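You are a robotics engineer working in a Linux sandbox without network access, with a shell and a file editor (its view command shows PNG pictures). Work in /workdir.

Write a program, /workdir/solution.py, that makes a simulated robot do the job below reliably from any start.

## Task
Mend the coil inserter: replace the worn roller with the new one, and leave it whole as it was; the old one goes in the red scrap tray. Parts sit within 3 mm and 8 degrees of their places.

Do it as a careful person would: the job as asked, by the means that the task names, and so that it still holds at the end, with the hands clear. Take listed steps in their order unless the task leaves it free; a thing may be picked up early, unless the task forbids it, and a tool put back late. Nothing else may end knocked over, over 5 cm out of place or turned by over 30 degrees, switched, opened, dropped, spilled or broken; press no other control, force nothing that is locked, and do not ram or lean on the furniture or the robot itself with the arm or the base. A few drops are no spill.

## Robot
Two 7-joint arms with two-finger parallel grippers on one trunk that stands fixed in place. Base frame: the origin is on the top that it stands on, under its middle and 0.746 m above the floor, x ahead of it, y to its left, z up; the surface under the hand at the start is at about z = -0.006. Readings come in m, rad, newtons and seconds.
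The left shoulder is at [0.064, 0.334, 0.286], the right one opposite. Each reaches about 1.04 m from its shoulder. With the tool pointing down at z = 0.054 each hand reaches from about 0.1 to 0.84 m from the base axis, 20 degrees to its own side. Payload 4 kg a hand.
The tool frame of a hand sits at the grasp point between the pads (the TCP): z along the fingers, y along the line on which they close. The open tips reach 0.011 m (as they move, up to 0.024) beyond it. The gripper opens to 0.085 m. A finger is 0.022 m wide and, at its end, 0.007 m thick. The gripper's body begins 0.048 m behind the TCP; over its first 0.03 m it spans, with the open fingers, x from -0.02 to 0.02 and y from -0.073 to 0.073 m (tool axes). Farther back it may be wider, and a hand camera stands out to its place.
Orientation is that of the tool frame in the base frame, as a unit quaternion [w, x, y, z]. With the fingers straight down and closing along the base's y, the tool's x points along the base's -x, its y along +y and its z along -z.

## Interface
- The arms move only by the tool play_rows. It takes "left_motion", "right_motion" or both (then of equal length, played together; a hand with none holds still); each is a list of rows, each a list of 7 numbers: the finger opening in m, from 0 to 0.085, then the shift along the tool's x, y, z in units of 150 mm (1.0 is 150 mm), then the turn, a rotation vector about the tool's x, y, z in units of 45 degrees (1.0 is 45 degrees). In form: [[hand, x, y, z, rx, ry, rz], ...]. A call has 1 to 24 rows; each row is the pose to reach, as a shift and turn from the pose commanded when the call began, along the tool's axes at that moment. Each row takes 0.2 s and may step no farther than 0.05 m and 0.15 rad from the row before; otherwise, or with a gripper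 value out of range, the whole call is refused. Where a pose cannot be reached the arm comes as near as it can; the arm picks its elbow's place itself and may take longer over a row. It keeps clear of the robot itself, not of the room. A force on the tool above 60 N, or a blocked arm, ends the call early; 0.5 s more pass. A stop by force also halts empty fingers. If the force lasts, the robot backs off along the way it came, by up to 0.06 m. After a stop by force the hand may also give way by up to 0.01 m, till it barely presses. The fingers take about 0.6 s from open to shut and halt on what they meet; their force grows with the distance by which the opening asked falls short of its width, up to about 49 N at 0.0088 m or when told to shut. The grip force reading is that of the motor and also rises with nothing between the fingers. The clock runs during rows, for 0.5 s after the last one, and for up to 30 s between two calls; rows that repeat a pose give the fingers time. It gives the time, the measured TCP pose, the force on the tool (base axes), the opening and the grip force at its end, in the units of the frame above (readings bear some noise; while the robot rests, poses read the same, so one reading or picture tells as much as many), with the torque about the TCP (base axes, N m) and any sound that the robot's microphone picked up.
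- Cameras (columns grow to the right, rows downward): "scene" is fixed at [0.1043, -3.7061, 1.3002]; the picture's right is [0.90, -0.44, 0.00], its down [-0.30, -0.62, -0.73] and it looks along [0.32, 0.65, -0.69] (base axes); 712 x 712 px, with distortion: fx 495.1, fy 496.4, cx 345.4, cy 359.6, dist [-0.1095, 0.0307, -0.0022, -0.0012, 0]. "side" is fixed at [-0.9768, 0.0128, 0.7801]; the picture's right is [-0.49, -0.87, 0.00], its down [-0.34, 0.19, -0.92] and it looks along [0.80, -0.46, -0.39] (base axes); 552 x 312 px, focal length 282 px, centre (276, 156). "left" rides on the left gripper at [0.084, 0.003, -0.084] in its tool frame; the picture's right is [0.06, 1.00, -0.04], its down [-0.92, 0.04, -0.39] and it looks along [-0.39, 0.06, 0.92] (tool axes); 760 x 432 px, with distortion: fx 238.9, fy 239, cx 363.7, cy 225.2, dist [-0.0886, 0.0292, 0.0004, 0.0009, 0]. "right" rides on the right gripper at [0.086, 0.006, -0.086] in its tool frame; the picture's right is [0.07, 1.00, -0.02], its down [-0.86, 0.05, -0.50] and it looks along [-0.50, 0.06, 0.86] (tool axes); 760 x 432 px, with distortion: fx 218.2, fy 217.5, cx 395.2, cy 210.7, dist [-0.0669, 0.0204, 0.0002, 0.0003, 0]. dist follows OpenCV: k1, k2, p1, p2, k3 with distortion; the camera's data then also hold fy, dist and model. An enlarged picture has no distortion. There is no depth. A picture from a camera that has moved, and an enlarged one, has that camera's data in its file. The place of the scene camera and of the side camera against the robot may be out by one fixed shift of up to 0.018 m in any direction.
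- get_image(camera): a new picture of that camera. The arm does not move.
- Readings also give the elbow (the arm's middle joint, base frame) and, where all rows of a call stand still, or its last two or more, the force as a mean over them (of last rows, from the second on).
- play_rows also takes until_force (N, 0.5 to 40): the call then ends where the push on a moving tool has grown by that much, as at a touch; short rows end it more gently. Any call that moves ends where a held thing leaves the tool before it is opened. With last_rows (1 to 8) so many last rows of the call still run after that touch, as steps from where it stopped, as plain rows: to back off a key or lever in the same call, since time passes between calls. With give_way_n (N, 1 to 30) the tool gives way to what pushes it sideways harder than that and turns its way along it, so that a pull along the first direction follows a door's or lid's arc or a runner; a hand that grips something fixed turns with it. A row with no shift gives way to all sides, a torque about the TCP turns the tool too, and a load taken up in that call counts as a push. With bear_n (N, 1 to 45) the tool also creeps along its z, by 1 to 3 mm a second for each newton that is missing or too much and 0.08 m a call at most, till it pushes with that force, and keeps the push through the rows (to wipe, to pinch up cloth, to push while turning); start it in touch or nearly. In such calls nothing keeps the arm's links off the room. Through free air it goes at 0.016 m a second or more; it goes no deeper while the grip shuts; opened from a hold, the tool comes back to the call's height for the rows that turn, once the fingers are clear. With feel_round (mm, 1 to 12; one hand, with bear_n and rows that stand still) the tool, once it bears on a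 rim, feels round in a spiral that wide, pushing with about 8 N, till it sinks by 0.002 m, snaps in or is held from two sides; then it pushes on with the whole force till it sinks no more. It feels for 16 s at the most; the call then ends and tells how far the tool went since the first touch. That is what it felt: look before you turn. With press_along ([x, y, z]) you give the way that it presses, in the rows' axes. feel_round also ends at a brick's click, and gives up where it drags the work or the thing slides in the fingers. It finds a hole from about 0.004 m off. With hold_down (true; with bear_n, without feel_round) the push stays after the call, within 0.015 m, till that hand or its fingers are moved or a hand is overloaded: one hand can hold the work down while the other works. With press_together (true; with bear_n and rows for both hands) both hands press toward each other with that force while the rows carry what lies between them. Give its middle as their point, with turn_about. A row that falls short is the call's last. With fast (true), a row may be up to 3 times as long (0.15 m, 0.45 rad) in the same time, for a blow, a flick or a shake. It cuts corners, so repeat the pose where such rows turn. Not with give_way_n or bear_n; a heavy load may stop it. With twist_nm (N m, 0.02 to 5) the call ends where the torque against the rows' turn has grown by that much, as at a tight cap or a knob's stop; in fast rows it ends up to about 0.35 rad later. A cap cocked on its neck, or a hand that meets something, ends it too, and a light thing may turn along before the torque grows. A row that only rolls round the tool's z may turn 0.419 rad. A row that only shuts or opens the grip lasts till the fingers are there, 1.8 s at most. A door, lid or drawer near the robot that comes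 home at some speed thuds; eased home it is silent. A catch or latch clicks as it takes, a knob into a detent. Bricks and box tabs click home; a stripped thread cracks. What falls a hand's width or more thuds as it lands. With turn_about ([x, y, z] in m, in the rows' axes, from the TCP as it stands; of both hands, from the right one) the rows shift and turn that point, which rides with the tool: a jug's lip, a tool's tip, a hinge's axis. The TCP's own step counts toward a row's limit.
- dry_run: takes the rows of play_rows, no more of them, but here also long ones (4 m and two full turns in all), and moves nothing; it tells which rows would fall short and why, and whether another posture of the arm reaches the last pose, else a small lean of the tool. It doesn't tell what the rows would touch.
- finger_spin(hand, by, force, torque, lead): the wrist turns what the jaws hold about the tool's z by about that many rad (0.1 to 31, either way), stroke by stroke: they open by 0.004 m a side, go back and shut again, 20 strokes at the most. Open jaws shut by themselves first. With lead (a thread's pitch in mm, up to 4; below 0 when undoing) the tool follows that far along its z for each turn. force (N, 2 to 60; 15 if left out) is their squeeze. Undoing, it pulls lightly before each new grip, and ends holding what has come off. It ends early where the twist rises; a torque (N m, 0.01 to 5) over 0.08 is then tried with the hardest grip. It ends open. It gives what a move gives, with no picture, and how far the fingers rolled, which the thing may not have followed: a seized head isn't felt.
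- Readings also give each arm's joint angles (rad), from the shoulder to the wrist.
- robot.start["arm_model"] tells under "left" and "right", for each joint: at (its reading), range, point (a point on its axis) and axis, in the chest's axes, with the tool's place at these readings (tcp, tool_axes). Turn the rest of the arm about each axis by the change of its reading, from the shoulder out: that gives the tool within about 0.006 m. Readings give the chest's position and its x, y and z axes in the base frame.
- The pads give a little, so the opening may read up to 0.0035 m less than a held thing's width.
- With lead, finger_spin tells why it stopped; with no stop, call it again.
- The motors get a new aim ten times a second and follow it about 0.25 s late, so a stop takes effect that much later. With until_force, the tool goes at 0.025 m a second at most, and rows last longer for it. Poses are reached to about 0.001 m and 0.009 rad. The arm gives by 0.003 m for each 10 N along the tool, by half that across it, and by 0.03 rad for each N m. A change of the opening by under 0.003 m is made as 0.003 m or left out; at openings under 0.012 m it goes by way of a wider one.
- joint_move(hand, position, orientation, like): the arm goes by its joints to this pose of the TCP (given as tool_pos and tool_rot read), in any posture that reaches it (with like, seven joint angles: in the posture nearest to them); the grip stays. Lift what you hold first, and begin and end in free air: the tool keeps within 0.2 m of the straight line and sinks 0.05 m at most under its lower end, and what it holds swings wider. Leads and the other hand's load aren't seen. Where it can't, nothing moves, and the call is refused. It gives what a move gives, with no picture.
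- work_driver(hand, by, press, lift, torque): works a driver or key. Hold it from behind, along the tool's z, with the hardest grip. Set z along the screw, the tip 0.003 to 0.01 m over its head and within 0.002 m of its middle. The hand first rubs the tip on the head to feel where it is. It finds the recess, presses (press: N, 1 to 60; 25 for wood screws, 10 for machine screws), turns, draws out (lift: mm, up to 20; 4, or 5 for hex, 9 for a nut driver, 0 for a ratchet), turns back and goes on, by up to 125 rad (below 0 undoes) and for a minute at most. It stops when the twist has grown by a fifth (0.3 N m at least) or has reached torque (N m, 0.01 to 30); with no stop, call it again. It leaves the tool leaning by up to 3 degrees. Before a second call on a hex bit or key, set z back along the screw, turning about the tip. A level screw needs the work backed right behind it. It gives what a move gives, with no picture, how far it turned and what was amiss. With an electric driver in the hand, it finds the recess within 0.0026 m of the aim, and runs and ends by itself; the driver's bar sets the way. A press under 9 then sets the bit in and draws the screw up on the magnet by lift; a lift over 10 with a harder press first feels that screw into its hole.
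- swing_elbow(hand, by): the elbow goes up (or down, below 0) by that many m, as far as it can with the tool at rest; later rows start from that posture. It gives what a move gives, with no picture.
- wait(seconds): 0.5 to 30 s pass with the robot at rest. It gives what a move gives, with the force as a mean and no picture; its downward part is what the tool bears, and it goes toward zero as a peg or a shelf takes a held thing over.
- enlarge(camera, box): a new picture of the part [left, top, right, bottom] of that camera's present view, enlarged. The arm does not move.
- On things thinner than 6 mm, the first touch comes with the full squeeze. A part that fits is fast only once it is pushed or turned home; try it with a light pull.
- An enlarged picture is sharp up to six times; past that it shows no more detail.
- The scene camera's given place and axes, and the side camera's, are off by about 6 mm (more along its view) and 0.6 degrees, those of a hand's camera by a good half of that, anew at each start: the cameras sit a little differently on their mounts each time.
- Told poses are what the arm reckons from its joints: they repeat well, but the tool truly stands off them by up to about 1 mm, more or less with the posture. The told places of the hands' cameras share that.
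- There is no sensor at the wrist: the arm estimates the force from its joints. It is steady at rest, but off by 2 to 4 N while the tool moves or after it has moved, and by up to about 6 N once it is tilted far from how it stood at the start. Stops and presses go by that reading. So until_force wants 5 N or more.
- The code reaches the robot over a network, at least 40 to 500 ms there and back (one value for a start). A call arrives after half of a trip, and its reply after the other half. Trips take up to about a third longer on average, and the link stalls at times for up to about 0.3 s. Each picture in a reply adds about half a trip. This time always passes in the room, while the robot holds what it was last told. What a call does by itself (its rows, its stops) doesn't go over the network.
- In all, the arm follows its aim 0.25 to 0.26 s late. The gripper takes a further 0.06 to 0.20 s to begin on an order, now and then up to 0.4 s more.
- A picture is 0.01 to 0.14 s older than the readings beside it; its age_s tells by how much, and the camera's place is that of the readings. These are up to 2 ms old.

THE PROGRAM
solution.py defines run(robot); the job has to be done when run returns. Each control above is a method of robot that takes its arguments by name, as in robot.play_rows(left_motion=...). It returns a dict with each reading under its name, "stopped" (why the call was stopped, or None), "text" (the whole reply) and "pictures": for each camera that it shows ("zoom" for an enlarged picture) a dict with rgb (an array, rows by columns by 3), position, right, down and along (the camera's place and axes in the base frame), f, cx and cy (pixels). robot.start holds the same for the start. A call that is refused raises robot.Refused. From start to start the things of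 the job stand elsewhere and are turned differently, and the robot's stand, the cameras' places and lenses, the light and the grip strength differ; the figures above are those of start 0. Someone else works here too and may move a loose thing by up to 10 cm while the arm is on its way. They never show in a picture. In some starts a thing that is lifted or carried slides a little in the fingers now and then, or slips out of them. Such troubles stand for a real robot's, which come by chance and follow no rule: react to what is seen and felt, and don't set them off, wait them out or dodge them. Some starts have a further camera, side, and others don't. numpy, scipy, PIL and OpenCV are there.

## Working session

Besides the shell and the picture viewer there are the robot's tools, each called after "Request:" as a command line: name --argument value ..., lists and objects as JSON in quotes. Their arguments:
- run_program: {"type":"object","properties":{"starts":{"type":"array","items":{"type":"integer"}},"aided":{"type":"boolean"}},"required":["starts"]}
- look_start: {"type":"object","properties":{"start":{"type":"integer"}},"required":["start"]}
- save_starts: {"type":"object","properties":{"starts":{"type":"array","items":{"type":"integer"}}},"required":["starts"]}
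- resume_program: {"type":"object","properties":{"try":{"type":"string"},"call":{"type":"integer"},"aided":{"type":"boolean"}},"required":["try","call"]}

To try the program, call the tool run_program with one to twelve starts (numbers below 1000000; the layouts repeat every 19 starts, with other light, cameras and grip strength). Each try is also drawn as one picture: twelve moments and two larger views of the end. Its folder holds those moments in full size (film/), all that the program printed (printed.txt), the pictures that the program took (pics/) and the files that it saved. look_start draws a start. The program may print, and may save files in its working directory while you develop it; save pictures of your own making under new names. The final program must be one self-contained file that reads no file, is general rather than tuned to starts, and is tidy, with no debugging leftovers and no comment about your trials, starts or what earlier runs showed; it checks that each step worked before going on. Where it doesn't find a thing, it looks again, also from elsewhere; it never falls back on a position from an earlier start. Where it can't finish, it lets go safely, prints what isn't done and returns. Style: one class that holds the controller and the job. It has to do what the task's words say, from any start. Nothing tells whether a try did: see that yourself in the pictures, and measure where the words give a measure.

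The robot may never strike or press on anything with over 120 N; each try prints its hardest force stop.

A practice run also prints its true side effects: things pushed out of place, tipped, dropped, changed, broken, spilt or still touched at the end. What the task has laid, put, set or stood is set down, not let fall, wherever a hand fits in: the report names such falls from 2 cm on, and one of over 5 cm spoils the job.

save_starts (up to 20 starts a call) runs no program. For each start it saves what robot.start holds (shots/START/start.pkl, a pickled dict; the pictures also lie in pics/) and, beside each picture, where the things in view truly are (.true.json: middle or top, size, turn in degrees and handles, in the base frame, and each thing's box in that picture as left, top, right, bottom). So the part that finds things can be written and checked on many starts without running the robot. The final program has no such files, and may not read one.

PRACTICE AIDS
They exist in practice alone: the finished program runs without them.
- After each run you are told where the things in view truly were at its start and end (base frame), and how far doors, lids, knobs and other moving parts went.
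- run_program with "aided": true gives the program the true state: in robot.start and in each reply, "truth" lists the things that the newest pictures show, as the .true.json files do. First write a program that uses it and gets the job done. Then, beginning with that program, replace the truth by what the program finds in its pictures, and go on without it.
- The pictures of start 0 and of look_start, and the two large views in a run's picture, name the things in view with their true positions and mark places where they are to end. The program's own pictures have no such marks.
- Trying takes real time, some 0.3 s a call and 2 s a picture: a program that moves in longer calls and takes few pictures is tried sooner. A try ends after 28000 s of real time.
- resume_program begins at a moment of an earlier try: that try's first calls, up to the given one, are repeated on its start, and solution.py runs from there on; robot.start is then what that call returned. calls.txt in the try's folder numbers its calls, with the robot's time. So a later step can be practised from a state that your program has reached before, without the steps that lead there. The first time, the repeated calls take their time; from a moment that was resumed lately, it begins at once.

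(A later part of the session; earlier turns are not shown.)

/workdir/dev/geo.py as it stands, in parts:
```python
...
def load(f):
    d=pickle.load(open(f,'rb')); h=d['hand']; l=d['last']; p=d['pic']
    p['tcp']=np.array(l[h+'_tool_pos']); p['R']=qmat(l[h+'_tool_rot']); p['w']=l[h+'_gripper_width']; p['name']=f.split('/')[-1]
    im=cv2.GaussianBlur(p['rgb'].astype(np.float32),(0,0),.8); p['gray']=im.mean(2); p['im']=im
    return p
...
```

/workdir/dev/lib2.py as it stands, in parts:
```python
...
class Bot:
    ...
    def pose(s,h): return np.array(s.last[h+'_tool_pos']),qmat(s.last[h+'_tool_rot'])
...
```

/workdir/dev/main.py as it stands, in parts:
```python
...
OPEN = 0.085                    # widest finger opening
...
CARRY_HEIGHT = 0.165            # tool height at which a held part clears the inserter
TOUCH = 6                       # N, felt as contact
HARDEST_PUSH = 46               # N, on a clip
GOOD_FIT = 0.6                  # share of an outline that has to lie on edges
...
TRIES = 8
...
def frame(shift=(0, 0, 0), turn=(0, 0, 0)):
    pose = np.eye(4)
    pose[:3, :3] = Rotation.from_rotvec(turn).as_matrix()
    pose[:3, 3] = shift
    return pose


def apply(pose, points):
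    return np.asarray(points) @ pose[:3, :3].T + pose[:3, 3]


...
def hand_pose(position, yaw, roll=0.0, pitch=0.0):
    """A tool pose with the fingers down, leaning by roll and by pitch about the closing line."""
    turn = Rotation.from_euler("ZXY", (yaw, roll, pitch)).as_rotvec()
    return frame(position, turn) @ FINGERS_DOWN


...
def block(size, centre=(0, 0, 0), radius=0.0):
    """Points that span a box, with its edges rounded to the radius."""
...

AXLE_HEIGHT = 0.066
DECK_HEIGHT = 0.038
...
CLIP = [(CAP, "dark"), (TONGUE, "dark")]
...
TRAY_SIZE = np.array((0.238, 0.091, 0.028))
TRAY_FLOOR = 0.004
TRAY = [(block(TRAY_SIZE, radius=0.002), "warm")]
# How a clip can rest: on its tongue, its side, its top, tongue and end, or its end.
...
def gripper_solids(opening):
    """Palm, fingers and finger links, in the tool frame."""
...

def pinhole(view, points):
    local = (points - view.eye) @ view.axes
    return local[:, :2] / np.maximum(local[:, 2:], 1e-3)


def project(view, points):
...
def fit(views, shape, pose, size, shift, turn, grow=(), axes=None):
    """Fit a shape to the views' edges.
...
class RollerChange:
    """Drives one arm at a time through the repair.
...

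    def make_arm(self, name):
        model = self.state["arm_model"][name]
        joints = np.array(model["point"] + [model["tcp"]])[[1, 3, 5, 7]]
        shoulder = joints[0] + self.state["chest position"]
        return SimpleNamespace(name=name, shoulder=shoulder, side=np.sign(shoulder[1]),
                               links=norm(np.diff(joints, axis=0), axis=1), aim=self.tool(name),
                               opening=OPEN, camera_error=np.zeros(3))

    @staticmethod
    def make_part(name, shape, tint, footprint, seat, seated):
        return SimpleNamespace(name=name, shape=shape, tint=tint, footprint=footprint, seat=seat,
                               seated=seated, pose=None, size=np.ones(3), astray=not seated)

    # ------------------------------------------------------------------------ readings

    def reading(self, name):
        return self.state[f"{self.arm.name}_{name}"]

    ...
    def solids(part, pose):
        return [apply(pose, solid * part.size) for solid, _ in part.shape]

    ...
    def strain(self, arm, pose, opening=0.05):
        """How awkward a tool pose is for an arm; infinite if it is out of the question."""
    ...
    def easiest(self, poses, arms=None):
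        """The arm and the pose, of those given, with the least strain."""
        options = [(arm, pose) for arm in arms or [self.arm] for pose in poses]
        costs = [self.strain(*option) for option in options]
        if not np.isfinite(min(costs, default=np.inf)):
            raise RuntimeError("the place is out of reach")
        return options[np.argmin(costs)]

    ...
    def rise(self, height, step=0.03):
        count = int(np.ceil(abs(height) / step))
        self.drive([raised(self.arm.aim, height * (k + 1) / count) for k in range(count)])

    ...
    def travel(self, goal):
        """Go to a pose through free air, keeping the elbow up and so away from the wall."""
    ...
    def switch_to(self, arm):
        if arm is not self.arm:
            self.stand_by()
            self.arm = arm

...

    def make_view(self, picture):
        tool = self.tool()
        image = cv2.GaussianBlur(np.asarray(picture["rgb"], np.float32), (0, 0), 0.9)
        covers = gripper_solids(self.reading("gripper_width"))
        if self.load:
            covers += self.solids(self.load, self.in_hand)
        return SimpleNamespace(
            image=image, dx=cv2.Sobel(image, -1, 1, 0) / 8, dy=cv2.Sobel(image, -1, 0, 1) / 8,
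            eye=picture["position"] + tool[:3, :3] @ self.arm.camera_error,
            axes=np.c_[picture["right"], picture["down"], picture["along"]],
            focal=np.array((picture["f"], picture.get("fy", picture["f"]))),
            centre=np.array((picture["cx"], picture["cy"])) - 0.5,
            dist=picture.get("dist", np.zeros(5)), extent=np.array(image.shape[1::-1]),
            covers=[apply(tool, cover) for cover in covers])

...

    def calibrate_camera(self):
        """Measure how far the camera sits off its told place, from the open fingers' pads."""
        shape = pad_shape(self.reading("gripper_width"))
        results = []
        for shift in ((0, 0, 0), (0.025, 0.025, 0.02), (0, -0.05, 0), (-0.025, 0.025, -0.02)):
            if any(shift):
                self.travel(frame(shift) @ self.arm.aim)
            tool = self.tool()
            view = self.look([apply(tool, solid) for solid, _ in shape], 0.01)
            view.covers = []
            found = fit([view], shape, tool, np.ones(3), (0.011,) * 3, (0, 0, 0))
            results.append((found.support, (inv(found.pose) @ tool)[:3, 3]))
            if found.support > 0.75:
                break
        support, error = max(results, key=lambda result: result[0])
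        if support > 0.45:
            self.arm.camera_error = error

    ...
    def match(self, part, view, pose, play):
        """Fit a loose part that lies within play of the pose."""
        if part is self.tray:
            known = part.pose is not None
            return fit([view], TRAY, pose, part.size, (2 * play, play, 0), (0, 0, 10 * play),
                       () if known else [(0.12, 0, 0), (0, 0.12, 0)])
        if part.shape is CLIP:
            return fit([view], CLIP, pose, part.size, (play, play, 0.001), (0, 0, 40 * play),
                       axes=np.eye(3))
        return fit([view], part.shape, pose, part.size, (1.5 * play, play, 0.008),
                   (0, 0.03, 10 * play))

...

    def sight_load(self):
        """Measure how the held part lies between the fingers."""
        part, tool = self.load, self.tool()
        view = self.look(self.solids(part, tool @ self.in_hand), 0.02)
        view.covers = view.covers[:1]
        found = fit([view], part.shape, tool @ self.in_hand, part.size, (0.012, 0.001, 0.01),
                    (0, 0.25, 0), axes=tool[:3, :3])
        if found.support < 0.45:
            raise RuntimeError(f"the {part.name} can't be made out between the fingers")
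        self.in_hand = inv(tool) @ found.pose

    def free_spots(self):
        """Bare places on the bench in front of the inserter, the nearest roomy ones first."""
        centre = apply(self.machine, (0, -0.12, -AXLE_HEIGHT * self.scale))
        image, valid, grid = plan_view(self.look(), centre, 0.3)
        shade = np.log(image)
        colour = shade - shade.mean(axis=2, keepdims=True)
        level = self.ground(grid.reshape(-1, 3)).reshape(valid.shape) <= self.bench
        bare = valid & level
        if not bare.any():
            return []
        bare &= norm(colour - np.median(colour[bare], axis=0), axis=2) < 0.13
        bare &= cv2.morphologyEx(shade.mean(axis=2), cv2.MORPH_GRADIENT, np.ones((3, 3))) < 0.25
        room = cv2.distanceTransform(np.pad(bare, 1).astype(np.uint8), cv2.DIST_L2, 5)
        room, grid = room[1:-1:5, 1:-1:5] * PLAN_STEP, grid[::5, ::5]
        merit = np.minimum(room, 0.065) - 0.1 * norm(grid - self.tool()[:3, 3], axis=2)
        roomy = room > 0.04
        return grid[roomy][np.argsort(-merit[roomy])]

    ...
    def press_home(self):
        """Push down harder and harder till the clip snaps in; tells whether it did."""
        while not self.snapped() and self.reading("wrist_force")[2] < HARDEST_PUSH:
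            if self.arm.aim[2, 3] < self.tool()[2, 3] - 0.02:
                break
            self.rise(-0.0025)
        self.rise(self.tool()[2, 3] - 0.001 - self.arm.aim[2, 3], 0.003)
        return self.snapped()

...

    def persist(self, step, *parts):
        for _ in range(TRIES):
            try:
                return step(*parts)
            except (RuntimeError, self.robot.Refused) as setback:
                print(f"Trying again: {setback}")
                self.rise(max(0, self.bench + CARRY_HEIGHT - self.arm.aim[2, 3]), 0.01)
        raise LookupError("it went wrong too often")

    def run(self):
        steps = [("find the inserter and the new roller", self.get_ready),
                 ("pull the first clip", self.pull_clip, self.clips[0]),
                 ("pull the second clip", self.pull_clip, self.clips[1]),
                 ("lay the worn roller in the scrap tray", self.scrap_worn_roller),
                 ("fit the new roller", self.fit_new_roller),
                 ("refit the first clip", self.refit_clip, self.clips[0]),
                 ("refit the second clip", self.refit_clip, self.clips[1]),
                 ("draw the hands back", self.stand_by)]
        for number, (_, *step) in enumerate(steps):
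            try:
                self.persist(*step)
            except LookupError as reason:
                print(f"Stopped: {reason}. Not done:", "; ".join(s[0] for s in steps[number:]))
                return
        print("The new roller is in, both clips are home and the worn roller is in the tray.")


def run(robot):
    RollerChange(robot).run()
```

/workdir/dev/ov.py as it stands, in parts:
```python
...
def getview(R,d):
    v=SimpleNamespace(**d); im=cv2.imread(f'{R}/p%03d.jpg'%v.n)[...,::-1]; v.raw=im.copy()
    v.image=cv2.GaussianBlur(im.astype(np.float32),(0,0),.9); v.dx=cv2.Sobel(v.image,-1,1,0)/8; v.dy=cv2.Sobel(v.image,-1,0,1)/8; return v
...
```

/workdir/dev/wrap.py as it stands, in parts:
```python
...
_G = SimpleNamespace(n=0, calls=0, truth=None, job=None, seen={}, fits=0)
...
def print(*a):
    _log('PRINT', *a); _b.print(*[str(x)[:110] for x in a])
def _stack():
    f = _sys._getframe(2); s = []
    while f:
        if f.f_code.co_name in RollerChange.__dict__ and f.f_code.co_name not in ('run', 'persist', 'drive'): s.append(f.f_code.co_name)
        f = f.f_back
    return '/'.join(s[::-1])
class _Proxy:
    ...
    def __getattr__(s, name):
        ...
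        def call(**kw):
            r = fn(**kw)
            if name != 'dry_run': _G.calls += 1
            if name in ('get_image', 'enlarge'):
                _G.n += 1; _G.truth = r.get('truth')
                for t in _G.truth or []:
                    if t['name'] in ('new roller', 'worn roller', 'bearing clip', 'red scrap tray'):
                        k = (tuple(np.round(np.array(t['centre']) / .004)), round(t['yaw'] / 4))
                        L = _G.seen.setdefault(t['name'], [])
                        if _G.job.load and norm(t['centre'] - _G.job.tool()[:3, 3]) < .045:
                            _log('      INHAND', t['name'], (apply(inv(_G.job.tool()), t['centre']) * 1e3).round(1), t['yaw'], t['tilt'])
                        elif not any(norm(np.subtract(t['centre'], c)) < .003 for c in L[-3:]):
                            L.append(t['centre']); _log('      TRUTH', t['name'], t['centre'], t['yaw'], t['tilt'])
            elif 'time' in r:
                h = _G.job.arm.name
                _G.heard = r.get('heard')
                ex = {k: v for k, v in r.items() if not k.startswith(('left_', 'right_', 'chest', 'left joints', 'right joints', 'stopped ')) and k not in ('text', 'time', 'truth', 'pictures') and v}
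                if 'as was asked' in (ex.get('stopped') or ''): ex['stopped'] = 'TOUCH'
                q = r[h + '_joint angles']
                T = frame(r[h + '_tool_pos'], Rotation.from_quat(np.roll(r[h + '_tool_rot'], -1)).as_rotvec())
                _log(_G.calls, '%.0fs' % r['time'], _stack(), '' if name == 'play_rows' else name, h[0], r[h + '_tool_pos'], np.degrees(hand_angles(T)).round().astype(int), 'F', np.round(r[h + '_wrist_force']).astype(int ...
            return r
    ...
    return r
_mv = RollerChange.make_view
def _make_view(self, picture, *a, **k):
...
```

```bash
cd /workdir && grep -E "scrap tray sup" runs/008_start[146]/log.txt | grep -v "sup 0.[012]" | cut -c1-170 | head -12; python3 dev/ov.py 2 runs/008_start3 22 p19 runs/008_start4 22 runs/008_start6 25
```

```text
runs/008_start1/log.txt:    fit 23 pic 17 match red scrap tray sup 0.97 vis 1.00 [ 0.2712 -0.339   0.0106] moved [-1.1  0.   0. ] 1.6deg size 1.048 1.067 ERR [ 4.2 -2.   
runs/008_start1/log.txt:    fit 25 pic 19 match red scrap tray sup 0.99 vis 0.35 [ 0.2716 -0.3382  0.0106] moved [0.4 0.8 0. ] 0.1deg  ERR [ 4.6 -1.2  2.6]
runs/008_start1/log.txt:    fit 27 pic 21 match red scrap tray sup 0.98 vis 0.66 [ 0.2693 -0.3372  0.0106] moved [-2.3  1.   0. ] 0.0deg  ERR [ 2.3 -0.2  2.6]
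runs/008_start4/log.txt:    fit 20 pic 16 match red scrap tray sup 0.98 vis 0.99 [ 0.3391 -0.3022  0.0121] moved [-3.7  0.4  0. ] 2.4deg size 1.006 0.973 ERR [1.1 0.8 1.1
runs/008_start4/log.txt:    fit 22 pic 18 match red scrap tray sup 0.59 vis 0.65 [ 0.3396 -0.3046  0.0121] moved [ 0.5 -2.4  0. ] 0.5deg  ERR [ 1.6 -1.6  1.1]
runs/008_start4/log.txt:    fit 27 pic 21 match red scrap tray sup 0.69 vis 0.80 [ 0.3725 -0.2951  0.0121] moved [-0.4 -0.7  0. ] 17.2deg  ERR [34.5  7.9  1.1]
runs/008_start4/log.txt:    fit 28 pic 22 match red scrap tray sup 0.36 vis 0.51 [ 0.3718 -0.2918  0.0121] moved [-0.7  3.4  0. ] 0.9deg  ERR [33.8 11.2  1.1]
runs/008_start4/log.txt:    fit 32 pic 25 match red scrap tray sup 0.69 vis 0.81 [ 0.3726 -0.2956  0.0121] moved [-0.4  0.8  0. ] 2.3deg  ERR [34.6  7.4  1.1]
runs/008_start4/log.txt:    fit 37 pic 29 match red scrap tray sup 0.68 vis 0.82 [ 0.3746 -0.2948  0.0121] moved [-0.4  1.6  0. ] 2.7deg  ERR [36.6  8.2  1.1]
runs/008_start4/log.txt:    fit 42 pic 33 match red scrap tray sup 0.69 vis 0.82 [ 0.3746 -0.2949  0.0121] moved [-0.3  1.5  0. ] 12.5deg  ERR [36.6  8.1  1.1]
runs/008_start4/log.txt:    fit 43 pic 34 match red scrap tray sup 0.37 vis 0.50 [ 0.3738 -0.2913  0.0121] moved [-0.8  3.6  0. ] 0.7deg  ERR [35.8 11.7  1.1]
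runs/008_start4/log.txt:    fit 47 pic 37 match red scrap tray sup 0.68 vis 0.81 [ 0.3746 -0.2954  0.0121] moved [-0.4  1.   0. ] 12.4deg  ERR [36.6  7.6  1.1]
```

View /workdir/pics/v1.png

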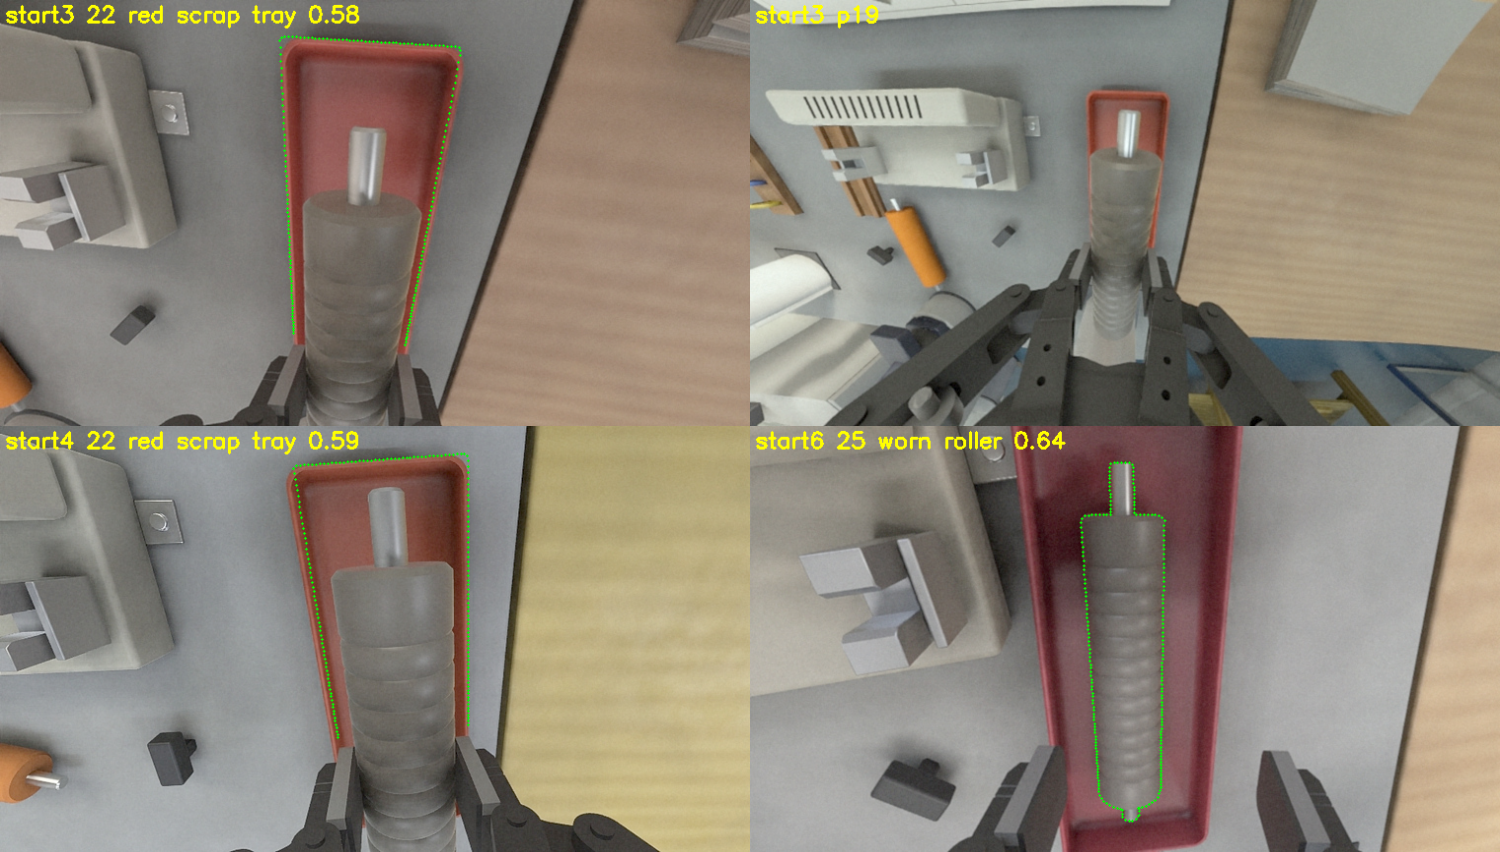

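```bash
cd /workdir && cat > dev/t1.py <<'E'
from ov import *
def tray(inset,r,h=0.028,lip=0.003):
    pts=[]
    for z,d in ((h/2,0.001),(h/2-0.001,0),(h/2-lip,0),(-h/2,inset)):
        for a in np.linspace(0,np.pi/2,5):
            for sx in(-1,1):
                for sy in(-1,1): pts.append((sx*(0.119-d-r+r*np.cos(a)),sy*(0.0455-d-r+r*np.sin(a)),z))
    return [(np.array(pts),'warm')]
for R in ['runs/008_start1','runs/008_start3','runs/008_start4','runs/008_start6']:
    rec,views=pickle.load(open(R+'/rec.pkl','rb'))
    rs=[r for r in rec if r['name']=='red scrap tray' and r['res']['support']>.55][:2]
    t=[t for t in rs[0]['truth'] if t['name']=='red scrap tray'][0]; print(R,t['size'],t['centre'])
    V=[getview(R,r['views'][0]) for r in rs]
    for inset,lip in ((0,.003),(.003,.003),(.006,.003),(.006,.022)):
        o=[]
        for vs in (V[:1],V[1:],V):
            f=fit(vs,tray(inset,.009,lip=lip),rs[0]['res']['pose'],rs[0]['res']['size'],(.008,.008,0),(0,0,.05),[(.04,0,0),(0,.08,0)])
            o.append('%.2f %s %s'%(f.support,(f.size[:2]*(238,91)).round(1),((f.pose[:3,3]-t['centre'])*1e3).round(1)[:2]))
        print('  ',inset,lip,' | '.join(o))
E
python3 dev/t1.py 2>&1 | tail -30
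```

```text
runs/008_start1 [0.097, 0.249, 0.028] [0.267, -0.337, 0.008]
   0 0.003 1.00 [249.   96.8] [ 4.2 -2.1] | 1.00 [249.4  96.7] [ 4.6 -1.2] | 1.00 [249.  97.] [ 4.5 -1.5]
   0.003 0.003 1.00 [248.8  98.6] [ 3.8 -2.9] | 1.00 [249.4  96.7] [ 4.6 -1.2] | 0.94 [248.7  99.3] [ 4.  -2.5]
   0.006 0.003 1.00 [248.8  98.6] [ 3.8 -2.9] | 1.00 [249.4  96.7] [ 4.6 -1.2] | 0.94 [248.7  99.3] [ 4.  -2.5]
   0.006 0.022 1.00 [248.9  97.2] [ 4.1 -2.3] | 1.00 [249.4  96.7] [ 4.6 -1.2] | 1.00 [249.   97.1] [ 4.4 -1.6]
runs/008_start3 [0.088, 0.249, 0.029] [0.283, -0.341, 0.013]
   0 0.003 1.00 [250.6  84.3] [ 2.9 -0.7] | 1.00 [249.  88.] [0.2 0.3] | 0.95 [246.9  87.9] [1.3 0.4]
   0.003 0.003 1.00 [250.6  87.2] [2.9 0.8] | 1.00 [249.  88.] [0.2 0.3] | 0.94 [247.2  87.9] [1.1 0.4]
   0.006 0.003 1.00 [250.4  90.3] [2.8 2.4] | 1.00 [249.  88.] [0.2 0.3] | 0.93 [247.2  88. ] [1.1 0.5]
   0.006 0.022 1.00 [249.9  87.6] [2.9 1. ] | 1.00 [249.  88.] [0.2 0.3] | 0.95 [246.9  88. ] [1.3 0.4]
runs/008_start4 [0.093, 0.239, 0.029] [0.338, -0.303, 0.011]
   0 0.003 1.00 [239.5  87.4] [1.2 0.6] | 1.00 [240.   93.2] [0.5 0.8] | 0.98 [238.9  93.1] [1.  0.9]
   0.003 0.003 1.00 [239.6  90.5] [0.9 2.2] | 1.00 [240.   93.2] [0.5 0.8] | 0.99 [239.2  93.2] [0.9 0.9]
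   0.006 0.003 1.00 [239.2  93.6] [0.5 3.7] | 1.00 [240.   93.2] [0.5 0.8] | 0.98 [239.2  93.2] [0.8 0.9]
   0.006 0.022 0.99 [239.  91.] [0.8 2.4] | 1.00 [240.   93.2] [0.5 0.8] | 0.99 [238.9  93.2] [1. 1.]
runs/008_start6 [0.085, 0.226, 0.029] [0.286, -0.222, 0.014]
   0 0.003 0.96 [227.4  80.3] [-1.6 -3.5] | 1.00 [229.3  85.2] [0.3 1.3] | 0.77 [229.9  85.5] [-0.1  1.1]
   0.003 0.003 0.98 [227.5  83.2] [-1.6 -2. ] | 1.00 [229.3  85.2] [0.3 1.3] | 0.84 [229.9  85.5] [-0.1  1. ]
   0.006 0.003 0.99 [227.2  86. ] [-1.6 -0.6] | 1.00 [229.3  85.2] [0.3 1.3] | 0.91 [230.   85.5] [-0.1  1.1]
   0.006 0.022 0.99 [227.4  82.3] [-1.5 -2.5] | 1.00 [229.3  85.2] [0.3 1.3] | 0.78 [229.9  85.5] [-0.1  1. ]
```

```bash
cd /workdir && cp dev/main.py dev/main_v1.py && python3 - <<'E'
s=open('dev/main.py').read()
def rep(a,b,n=1):
    global s
    assert s.count(a)==n,(s.count(a),a)
    s=s.replace(a,b)
def between(a,b,new):
    global s
    i=s.index(a); j=s.index(b,i); s=s[:i]+new+s[j:]
rep('''AXLE_HEIGHT = 0.066''','''def basin(size, radius, draft):
    """Points that span a box with round corners, narrower at the bottom by the draft."""
    x, y, z = np.array(size) / 2 - (radius, radius, 0)
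    return np.array([(i * (x + r * np.cos(a)), j * (y + r * np.sin(a)), height)
                     for r, height in ((radius, z), (radius - draft, -z))
                     for a in np.arange(5) * np.pi / 8 for i in (-1, 1) for j in (-1, 1)])


AXLE_HEIGHT = 0.066''')
rep('TRAY = [(block(TRAY_SIZE, radius=0.002), "warm")]','TRAY = [(basin(TRAY_SIZE, 0.009, 0.005), "warm")]')
rep('HARDEST_PUSH = 46 ','HARDEST_PUSH = 50 ')
rep('''def pinhole(view, points):''','''def camera_view(picture):
    """A picture with its gradients, its camera and, as covers, the solids that hide part of it."""
    image = cv2.GaussianBlur(np.asarray(picture["rgb"], np.float32), (0, 0), 0.9)
    return SimpleNamespace(
        image=image, dx=cv2.Sobel(image, -1, 1, 0) / 8, dy=cv2.Sobel(image, -1, 0, 1) / 8,
        eye=np.array(picture["position"]),
        axes=np.c_[picture["right"], picture["down"], picture["along"]],
        focal=np.array((picture["f"], picture.get("fy", picture["f"]))),
        centre=np.array((picture["cx"], picture["cy"])) - 0.5,
        dist=picture.get("dist", np.zeros(5)), extent=np.array(image.shape[1::-1]), covers=[])


def pinhole(view, points):''')
between('    def make_arm(','    @staticmethod\n    def make_part','''    def make_arm(self, name):
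        model, tool = self.state["arm_model"][name], self.tool(name)
        joints = np.array(model["point"] + [model["tcp"]])[[1, 3, 5, 7]]
        shoulder = joints[0] + self.state["chest position"]
        lens = camera_view(self.state["pictures"][name])
        lens.eye, lens.axes = apply(inv(tool), lens.eye), tool[:3, :3].T @ lens.axes
        return SimpleNamespace(name=name, shoulder=shoulder, side=np.sign(shoulder[1]),
                               links=norm(np.diff(joints, axis=0), axis=1), aim=tool,
                               opening=OPEN, lens=lens, camera_error=np.zeros(3))

''')
between('    def make_view(','    def calibrate_camera','''    def zoom_box(self, solids, margin):
        """The part of the hand's picture that shows the solids, if it is worth enlarging."""
        lens = self.arm.lens
        points = apply(inv(self.tool()), np.concatenate(solids)) - self.arm.camera_error
        pixels = project(lens, points)
        border = margin * lens.focal / np.median((points - lens.eye) @ lens.axes[:, 2])
        low = np.maximum(pixels.min(axis=0) - border, 0)
        high = np.minimum(pixels.max(axis=0) + border, lens.extent)
        if (high - low > 20).all() and (high - low < 0.75 * lens.extent).all():
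            return [int(side) for side in (*low, *high)]
        return None

    def look(self, solids=None, margin=0.015):
        """A view from the working hand, enlarged to the given solids where that shows more."""
        name, tool = self.arm.name, self.tool()
        box = solids and self.zoom_box(solids, margin)
        if box:
            view = camera_view(self.robot.enlarge(camera=name, box=box)["pictures"]["zoom"])
        else:
            view = camera_view(self.robot.get_image(camera=name)["pictures"][name])
        view.eye += tool[:3, :3] @ self.arm.camera_error
        view.covers = [apply(tool, solid) for solid in gripper_solids(self.reading("gripper_width"))]
        if self.load:
            view.covers += self.solids(self.load, tool @ self.in_hand)
        return view

    def look_over(self, point, height):
        """Bring a hand camera to where it sees the point from above, past what it holds."""
        arms, aside = [self.arm] if self.load else self.arms, 0.5 * (height + 0.08)
        above = [hand_pose((*point[:2], self.bench + height), k * np.pi / 6) for k in range(12)]
        poses = [pose @ frame((0, y, 0)) for pose in above for y in (-aside, aside)]
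        if not self.load or self.load.shape is CLIP:
            poses = [pose for pose in above if self.strain(self.arm, pose) < 0.5] or poses + above
        arm, pose = self.easiest(poses, arms)
        self.switch_to(arm)
        if not self.load:
            arm.opening = OPEN
        self.travel(pose)
        return self.look()

''')
between('        if part is self.tray:\n            known','        if part.shape is CLIP:\n            return fit','''        if part is self.tray:
            grow = 0.12 if part.pose is None else 0.04
            return fit([view], TRAY, pose, part.size, (2 * play, play, 0), (0, 0, 10 * play),
                       [(grow, 0, 0), (0, grow, 0)])
''')
between('    def sight_load(','    def free_spots','''    def sight_load(self):
        """Measure how the held part lies between the fingers; tells whether it was made out."""
        part, tool = self.load, self.tool()
        view = self.look(self.solids(part, tool @ self.in_hand), 0.02)
        view.covers = view.covers[:1]
        found = fit([view], part.shape, tool @ self.in_hand, part.size, (0.012, 0.001, 0.01),
                    (0, 0.25, 0), axes=tool[:3, :3])
        if found.support > GOOD_FIT:
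            self.in_hand = inv(tool) @ found.pose
        return found.support > GOOD_FIT

''')
rep('''            if self.arm.aim[2, 3] < self.tool()[2, 3] - 0.02:''','''            if self.arm.aim[2, 3] < self.tool()[2, 3] - 0.04:''')
between('    def persist(','    def run(self)','''    def persist(self, step, *parts):
        for attempt in range(TRIES):
            try:
                if attempt:
                    self.rise(max(0.001, self.bench + CARRY_HEIGHT - self.arm.aim[2, 3]), 0.01)
                return step(*parts)
            except (RuntimeError, self.robot.Refused) as setback:
                print(f"Trying again: {setback}")
        raise LookupError("it went wrong too often")

''')
open('dev/main.py','w').write(s)
s=open('dev/wrap.py').read()
between('_mv = RollerChange.make_view','def run(robot):','''_cv = camera_view
def camera_view(picture):
    v = _cv(picture)
    if _G.job is not None:
        v.n = _G.n; cv2.imwrite('p%03d.jpg' % _G.n, np.asarray(picture['rgb'])[..., ::-1], [cv2.IMWRITE_JPEG_QUALITY, 97, cv2.IMWRITE_JPEG_SAMPLING_FACTOR, cv2.IMWRITE_JPEG_SAMPLING_FACTOR_444])
    return v
_lk = RollerChange.look
def _look(self, *a, **k):
    v = _lk(self, *a, **k)
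    _G.views[_G.n] = dict(view={x: y for x, y in vars(v).items() if x not in ('image', 'dx', 'dy')}, truth=_G.truth, where=_stack(), tool=self.tool(), machine=self.machine, scale=self.scale, bench=self.bench)
    return v
RollerChange.look = _look
''')
rep("""'w', r[h + '_gripper_width'],""","""'w', r[h + '_gripper_width'], 'g%.0f' % r[h + '_finger_force'],""")
rep("""                q = r[h""","""                if name == 'swing_elbow': ex = {}
                q = r[h""")
open('dev/wrap.py','w').write(s)
E
cat dev/main.py dev/wrap.py > solution.py
```

```text
(no output)
```

Request:
run_program --starts '[0,3,4,7,9,10,11,12]' --aided true

```text
start 0: the program ran to its end; ended at 391 s after 261 calls; force stops 0; side effects: none; picture: runs/009_start0/film.png
truly, at the start (base frame, m): new roller middle [0.176, -0.231, 0.011], turned 147.0 degrees; bearing clip middle [0.248, -0.077, 0.074], turned -57.0 degrees; bearing clip middle [0.335, -0.21, 0.074], turned -57.0 degrees; worn roller middle [0.291, -0.143, 0.055], turned -57.0 degrees; scrap tray top [0.365, -0.34, -0.002], turned -49.0 degrees; roller leaflet middle [0.437, 0.075, 0.119], turned -61.0 degrees; red scrap tray middle [0.365, -0.34, 0.007], turned -49.0 degrees
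truly, at the end (base frame, m): new roller middle [0.291, -0.143, 0.055], turned 123.0 degrees; bearing clip middle [0.248, -0.077, 0.074], turned -57.0 degrees; bearing clip middle [0.271, -0.326, 0.001], turned -104.0 degrees; worn roller middle [0.366, -0.34, 0.014], turned -139.0 degrees; scrap tray top [0.365, -0.34, -0.002], turned -49.0 degrees; disc binding leaflet middle [0.214, 0.452, 0.119], turned -57.0 degrees; roller leaflet middle [0.437, 0.075, 0.119], turned -61.0 degrees; green binding disc middle [0.106, 0.183, 0.012], turned 33.0 degrees; red binding disc middle [0.075, 0.163, 0.012], turned 33.0 degrees; blue binding disc middle [0.044, 0.143, 0.012], turned 33.0 degrees
Trying again: there is no room to set the bearing clip down
Trying again: there is no room to set the bearing clip down
Trying again: there is no room to set the bearing clip down
Trying again: there is no room to set the bearing clip down
Trying again: the fingers missed the bearing clip
Trying again: the bearing clip is not where it was
Trying again: the bearing clip is not in the fingers any more
Trying again: the place is out of reach
Trying again: the place is out of reach
Trying again: the place is out of reach
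Trying again: the bearing clip is not in the fingers any more
Trying again: row 11 steps farther than a row can; nothing moved
Trying again: row 11 steps farther than a row can; nothing moved
Trying again: row 11 steps farther than a row can; nothing moved
Stopped: it went wrong too often. Not done: refit the second clip; draw the hands back

start 3: the program ran to its end; ended at 322 s after 175 calls; force stops 0; side effects: none; picture: runs/009_start3/film.png
truly, at the start (base frame, m): new roller middle [0.169, -0.001, 0.015], turned -174.0 degrees; bearing clip middle [0.321, -0.022, 0.08], turned -89.0 degrees; bearing clip middle [0.324, -0.184, 0.08], turned -89.0 degrees; worn roller middle [0.322, -0.103, 0.061], turned -89.0 degrees; scrap tray top [0.283, -0.341, 0.002], turned -88.0 degrees; roller leaflet middle [0.585, -0.145, 0.138], turned -88.0 degrees; banded greyboard pack middle [0.523, -0.571, 0.025], turned -97.0 degrees; red scrap tray middle [0.283, -0.341, 0.013], turned -88.0 degrees; banded greyboard pack middle [0.523, -0.567, 0.007], turned -94.0 degrees; green binding disc middle [0.341, 0.273, 0.016], turned 1.0 degrees; red binding disc middle [0.304, 0.272, 0.016], turned 1.0 degrees; disc binding leaflet middle [0.577, 0.441, 0.138], turned -89.0 degrees
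truly, at the end (base frame, m): new roller middle [0.322, -0.104, 0.061], turned -89.0 degrees; bearing clip middle [0.321, -0.022, 0.08], turned -89.0 degrees; bearing clip middle [0.324, -0.184, 0.08], turned 91.0 degrees; worn roller middle [0.282, -0.337, 0.019], turned -178.0 degrees; scrap tray top [0.283, -0.341, 0.002], turned -88.0 degrees; punched pocket notebook middle [0.281, 0.602, 0.047], turned 1.0 degrees; red scrap tray middle [0.283, -0.341, 0.013], turned -88.0 degrees
Trying again: the bearing clip is not in the fingers any more
Trying again: the arm fell short of its goal
The new roller is in, both clips are home and the worn roller is in the tray.

start 4: the program ran to its end; ended at 212 s after 145 calls; force stops 0; side effects: none; picture: runs/009_start4/film.png
truly, at the start (base frame, m): new roller middle [0.241, 0.007, 0.014], turned -99.0 degrees; bearing clip middle [0.328, 0.035, 0.081], turned -80.0 degrees; bearing clip middle [0.358, -0.129, 0.081], turned -80.0 degrees; worn roller middle [0.343, -0.047, 0.061], turned -80.0 degrees; scrap tray top [0.338, -0.303, 0.001], turned -77.0 degrees; red scrap tray middle [0.338, -0.303, 0.011], turned -77.0 degrees; roller leaflet middle [0.602, 0.009, 0.137], turned -79.0 degrees; banded greyboard pack middle [0.652, -0.508, 0.024], turned -29.0 degrees; banded greyboard pack middle [0.649, -0.506, 0.006], turned -25.0 degrees
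truly, at the end (base frame, m): new roller middle [0.344, -0.046, 0.061], turned -80.0 degrees; bearing clip middle [0.328, 0.035, 0.081], turned -80.0 degrees; bearing clip middle [0.358, -0.129, 0.081], turned -80.0 degrees; worn roller middle [0.34, -0.307, 0.018], turned -167.0 degrees; scrap tray top [0.339, -0.303, 0.001], turned -77.0 degrees; punched pocket notebook middle [0.187, 0.641, 0.048], turned 10.0 degrees; yellow binding disc middle [0.188, 0.306, 0.016], turned 10.0 degrees; blue binding disc middle [0.227, 0.313, 0.016], turned 10.0 degrees; red binding disc middle [0.265, 0.32, 0.016], turned 10.0 degrees; green binding disc middle [0.304, 0.327, 0.016], turned 10.0 degrees
The new roller is in, both clips are home and the worn roller is in the tray.

start 7: the program ran to its end; ended at 200 s after 135 calls; force stops 0; side effects: none; picture: runs/009_start7/film.png
truly, at the start (base frame, m): new roller middle [0.253, 0.011, 0.013], turned -79.0 degrees; bearing clip middle [0.346, 0.021, 0.077], turned -88.0 degrees; bearing clip middle [0.352, -0.141, 0.077], turned -88.0 degrees; worn roller middle [0.349, -0.06, 0.058], turned -88.0 degrees; scrap tray top [0.301, -0.284, -0.001], turned -75.0 degrees; roller leaflet middle [0.567, 0.025, 0.135], turned -91.0 degrees; banded greyboard pack middle [0.582, -0.53, 0.023], turned -131.0 degrees; banded greyboard pack middle [0.584, -0.527, 0.005], turned -127.0 degrees; green binding disc middle [0.36, 0.315, 0.015], turned 2.0 degrees; red binding disc middle [0.322, 0.314, 0.015], turned 2.0 degrees; blue binding disc middle [0.284, 0.313, 0.015], turned 2.0 degrees; red scrap tray middle [0.301, -0.284, 0.009], turned -75.0 degrees; yellow binding disc middle [0.245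, 0.311, 0.015], turned 2.0 degrees
truly, at the end (base frame, m): new roller middle [0.349, -0.06, 0.058], turned -88.0 degrees; bearing clip middle [0.346, 0.021, 0.077], turned -88.0 degrees; bearing clip middle [0.352, -0.141, 0.077], turned -88.0 degrees; worn roller middle [0.298, -0.281, 0.016], turned -165.0 degrees; scrap tray top [0.301, -0.284, -0.001], turned -75.0 degrees; punched pocket notebook middle [0.289, 0.643, 0.046], turned 2.0 degrees; yellow binding disc middle [0.245, 0.311, 0.015], turned 2.0 degrees; blue binding disc middle [0.284, 0.313, 0.015], turned 2.0 degrees
The new roller is in, both clips are home and the worn roller is in the tray.

start 9: the program ran to its end; ended at 234 s after 142 calls; force stops 0; side effects: none; picture: runs/009_start9/film.png
truly, at the start (base frame, m): new roller middle [0.287, 0.124, 0.02], turned 14.0 degrees; bearing clip middle [0.341, 0.029, 0.082], turned -76.0 degrees; bearing clip middle [0.381, -0.137, 0.082], turned -76.0 degrees; worn roller middle [0.361, -0.054, 0.062], turned -76.0 degrees; scrap tray top [0.331, -0.251, -0.001], turned 96.0 degrees; red scrap tray middle [0.331, -0.251, 0.009], turned 96.0 degrees; roller leaflet middle [0.602, 0.029, 0.121], turned -77.0 degrees; banded greyboard pack middle [0.692, -0.481, 0.022], turned -77.0 degrees; banded greyboard pack middle [0.691, -0.477, 0.005], turned -73.0 degrees
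truly, at the end (base frame, m): new roller middle [0.362, -0.054, 0.062], turned -76.0 degrees; bearing clip middle [0.341, 0.029, 0.082], turned -76.0 degrees; bearing clip middle [0.381, -0.137, 0.082], turned -76.0 degrees; worn roller middle [0.331, -0.249, 0.017], turned -175.0 degrees; scrap tray top [0.331, -0.251, -0.001], turned 96.0 degrees; punched pocket notebook middle [0.164, 0.624, 0.049], turned 14.0 degrees; yellow binding disc middle [0.184, 0.288, 0.016], turned 14.0 degrees; blue binding disc middle [0.223, 0.298, 0.016], turned 14.0 degrees; red binding disc middle [0.262, 0.307, 0.016], turned 14.0 degrees; green binding disc middle [0.302, 0.317, 0.016], turned 14.0 degrees
The new roller is in, both clips are home and the worn roller is in the tray.

start 10: the program ran to its end; ended at 166 s after 93 calls; force stops 0; side effects: bearing clip1 is still touched; picture: runs/009_start10/film.png
truly, at the start (base frame, m): new roller middle [0.151, 0.045, 0.017], turned 40.0 degrees; bearing clip middle [0.245, -0.019, 0.076], turned -50.0 degrees; bearing clip middle [0.348, -0.143, 0.076], turned -50.0 degrees; worn roller middle [0.297, -0.081, 0.057], turned -50.0 degrees; scrap tray top [0.373, -0.256, -0.002], turned -70.0 degrees; roller leaflet middle [0.435, 0.111, 0.129], turned -51.0 degrees; red scrap tray middle [0.373, -0.256, 0.008], turned -70.0 degrees; banded greyboard pack middle [0.747, -0.255, 0.019], turned -51.0 degrees; banded greyboard pack middle [0.744, -0.252, 0.002], turned -48.0 degrees
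truly, at the end (base frame, m): new roller middle [0.151, 0.045, 0.017], turned 40.0 degrees; bearing clip middle [0.173, -0.098, 0.007], turned -5.0 degrees; bearing clip middle [0.241, -0.162, 0.045], turned 85.0 degrees; worn roller middle [0.297, -0.081, 0.057], turned -50.0 degrees; scrap tray top [0.373, -0.256, -0.002], turned -70.0 degrees; red scrap tray middle [0.373, -0.256, 0.008], turned -70.0 degrees; roller leaflet middle [0.435, 0.111, 0.129], turned -51.0 degrees; disc binding leaflet middle [0.152, 0.502, 0.129], turned -50.0 degrees; green binding disc middle [0.079, 0.225, 0.014], turned 40.0 degrees; gift box leaflet middle [0.451, -0.014, -0.226], turned -50.0 degrees; window handle middle [0.532, 0.278, 0.731], turned to 0.0 degrees (shut 0.0, open 90.0)
truly, parts that move: window handle turns from 0 (shut) to 90 (open) degrees: 0 at the start, 0 to 0 on the way, 0 at the end
Trying again: there is no room to set the bearing clip down
Trying again: the bearing clip doesn't come to rest where it should
Trying again: the arm fell short of its goal
Trying again: the bearing clip doesn't come to rest where it should
Trying again: the arm fell short of its goal
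Trying again: the bearing clip doesn't come to rest where it should
Trying again: the arm fell short of its goal
Trying again: the bearing clip doesn't come to rest where it should
Stopped: it went wrong too often. Not done: pull the second clip; lay the worn roller in the scrap tray; fit the new roller; refit the first clip; refit t

start 11: the program ran to its end; ended at 205 s after 148 calls; force stops 0; side effects: none; picture: runs/009_start11/film.png
truly, at the start (base frame, m): new roller middle [0.206, 0.227, 0.012], turned 17.0 degrees; bearing clip middle [0.293, 0.05, 0.076], turned -77.0 degrees; bearing clip middle [0.33, -0.106, 0.076], turned -77.0 degrees; worn roller middle [0.311, -0.028, 0.057], turned -77.0 degrees; scrap tray top [0.365, -0.227, -0.001], turned -95.0 degrees; red scrap tray middle [0.365, -0.227, 0.009], turned -95.0 degrees; roller leaflet middle [0.567, 0.032, 0.13], turned -77.0 degrees; banded greyboard pack middle [0.648, -0.445, 0.021], turned -57.0 degrees; banded greyboard pack middle [0.646, -0.442, 0.004], turned -53.0 degrees; green binding disc middle [0.25, 0.343, 0.013], turned 13.0 degrees; red binding disc middle [0.214, 0.334, 0.013], turned 13.0 degrees
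truly, at the end (base frame, m): new roller middle [0.311, -0.028, 0.057], turned 103.0 degrees; bearing clip middle [0.293, 0.05, 0.076], turned -77.0 degrees; bearing clip middle [0.33, -0.106, 0.076], turned -77.0 degrees; worn roller middle [0.366, -0.223, 0.015], turned 175.0 degrees; scrap tray top [0.366, -0.227, -0.001], turned -95.0 degrees; punched pocket notebook middle [0.12, 0.651, 0.044], turned 13.0 degrees; disc binding leaflet middle [0.444, 0.557, 0.13], turned -77.0 degrees; blue binding disc middle [0.177, 0.325, 0.013], turned 13.0 degrees; red binding disc middle [0.214, 0.334, 0.013], turned 13.0 degrees; yellow binding disc middle [0.141, 0.317, 0.013], turned 13.0 degrees; green binding disc middle [0.25, 0.343, 0.013], turned 13.0 degrees
Trying again: the fingers missed the bearing clip
Trying again: the bearing clip is not where it was
The new roller is in, both clips are home and the worn roller is in the tray.

start 12: the program ran to its end; ended at 231 s after 150 calls; force stops 0; side effects: none; picture: runs/009_start12/film.png
truly, at the start (base frame, m): new roller middle [0.345, 0.143, 0.017], turned 163.0 degrees; bearing clip middle [0.339, -0.058, 0.082], turned -89.0 degrees; bearing clip middle [0.342, -0.22, 0.082], turned -89.0 degrees; worn roller middle [0.34, -0.139, 0.063], turned -89.0 degrees; scrap tray top [0.328, -0.379, 0.004], turned -96.0 degrees; roller leaflet middle [0.588, -0.062, 0.136], turned -90.0 degrees; red scrap tray middle [0.328, -0.379, 0.014], turned -96.0 degrees; green binding disc middle [0.359, 0.237, 0.019], turned 1.0 degrees; red binding disc middle [0.321, 0.236, 0.019], turned 1.0 degrees; blue binding disc middle [0.284, 0.235, 0.019], turned 1.0 degrees; disc binding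 leaflet middle [0.593, 0.406, 0.136], turned -89.0 degrees
truly, at the end (base frame, m): new roller middle [0.341, -0.138, 0.063], turned -89.0 degrees; bearing clip middle [0.339, -0.058, 0.082], turned -89.0 degrees; bearing clip middle [0.342, -0.22, 0.082], turned -89.0 degrees; worn roller middle [0.329, -0.376, 0.021], turned 174.0 degrees; scrap tray top [0.329, -0.379, 0.004], turned -96.0 degrees; punched pocket notebook middle [0.297, 0.566, 0.049], turned 1.0 degrees; red scrap tray middle [0.329, -0.379, 0.014], turned -96.0 degrees
The new roller is in, both clips are home and the worn roller is in the tray.
```

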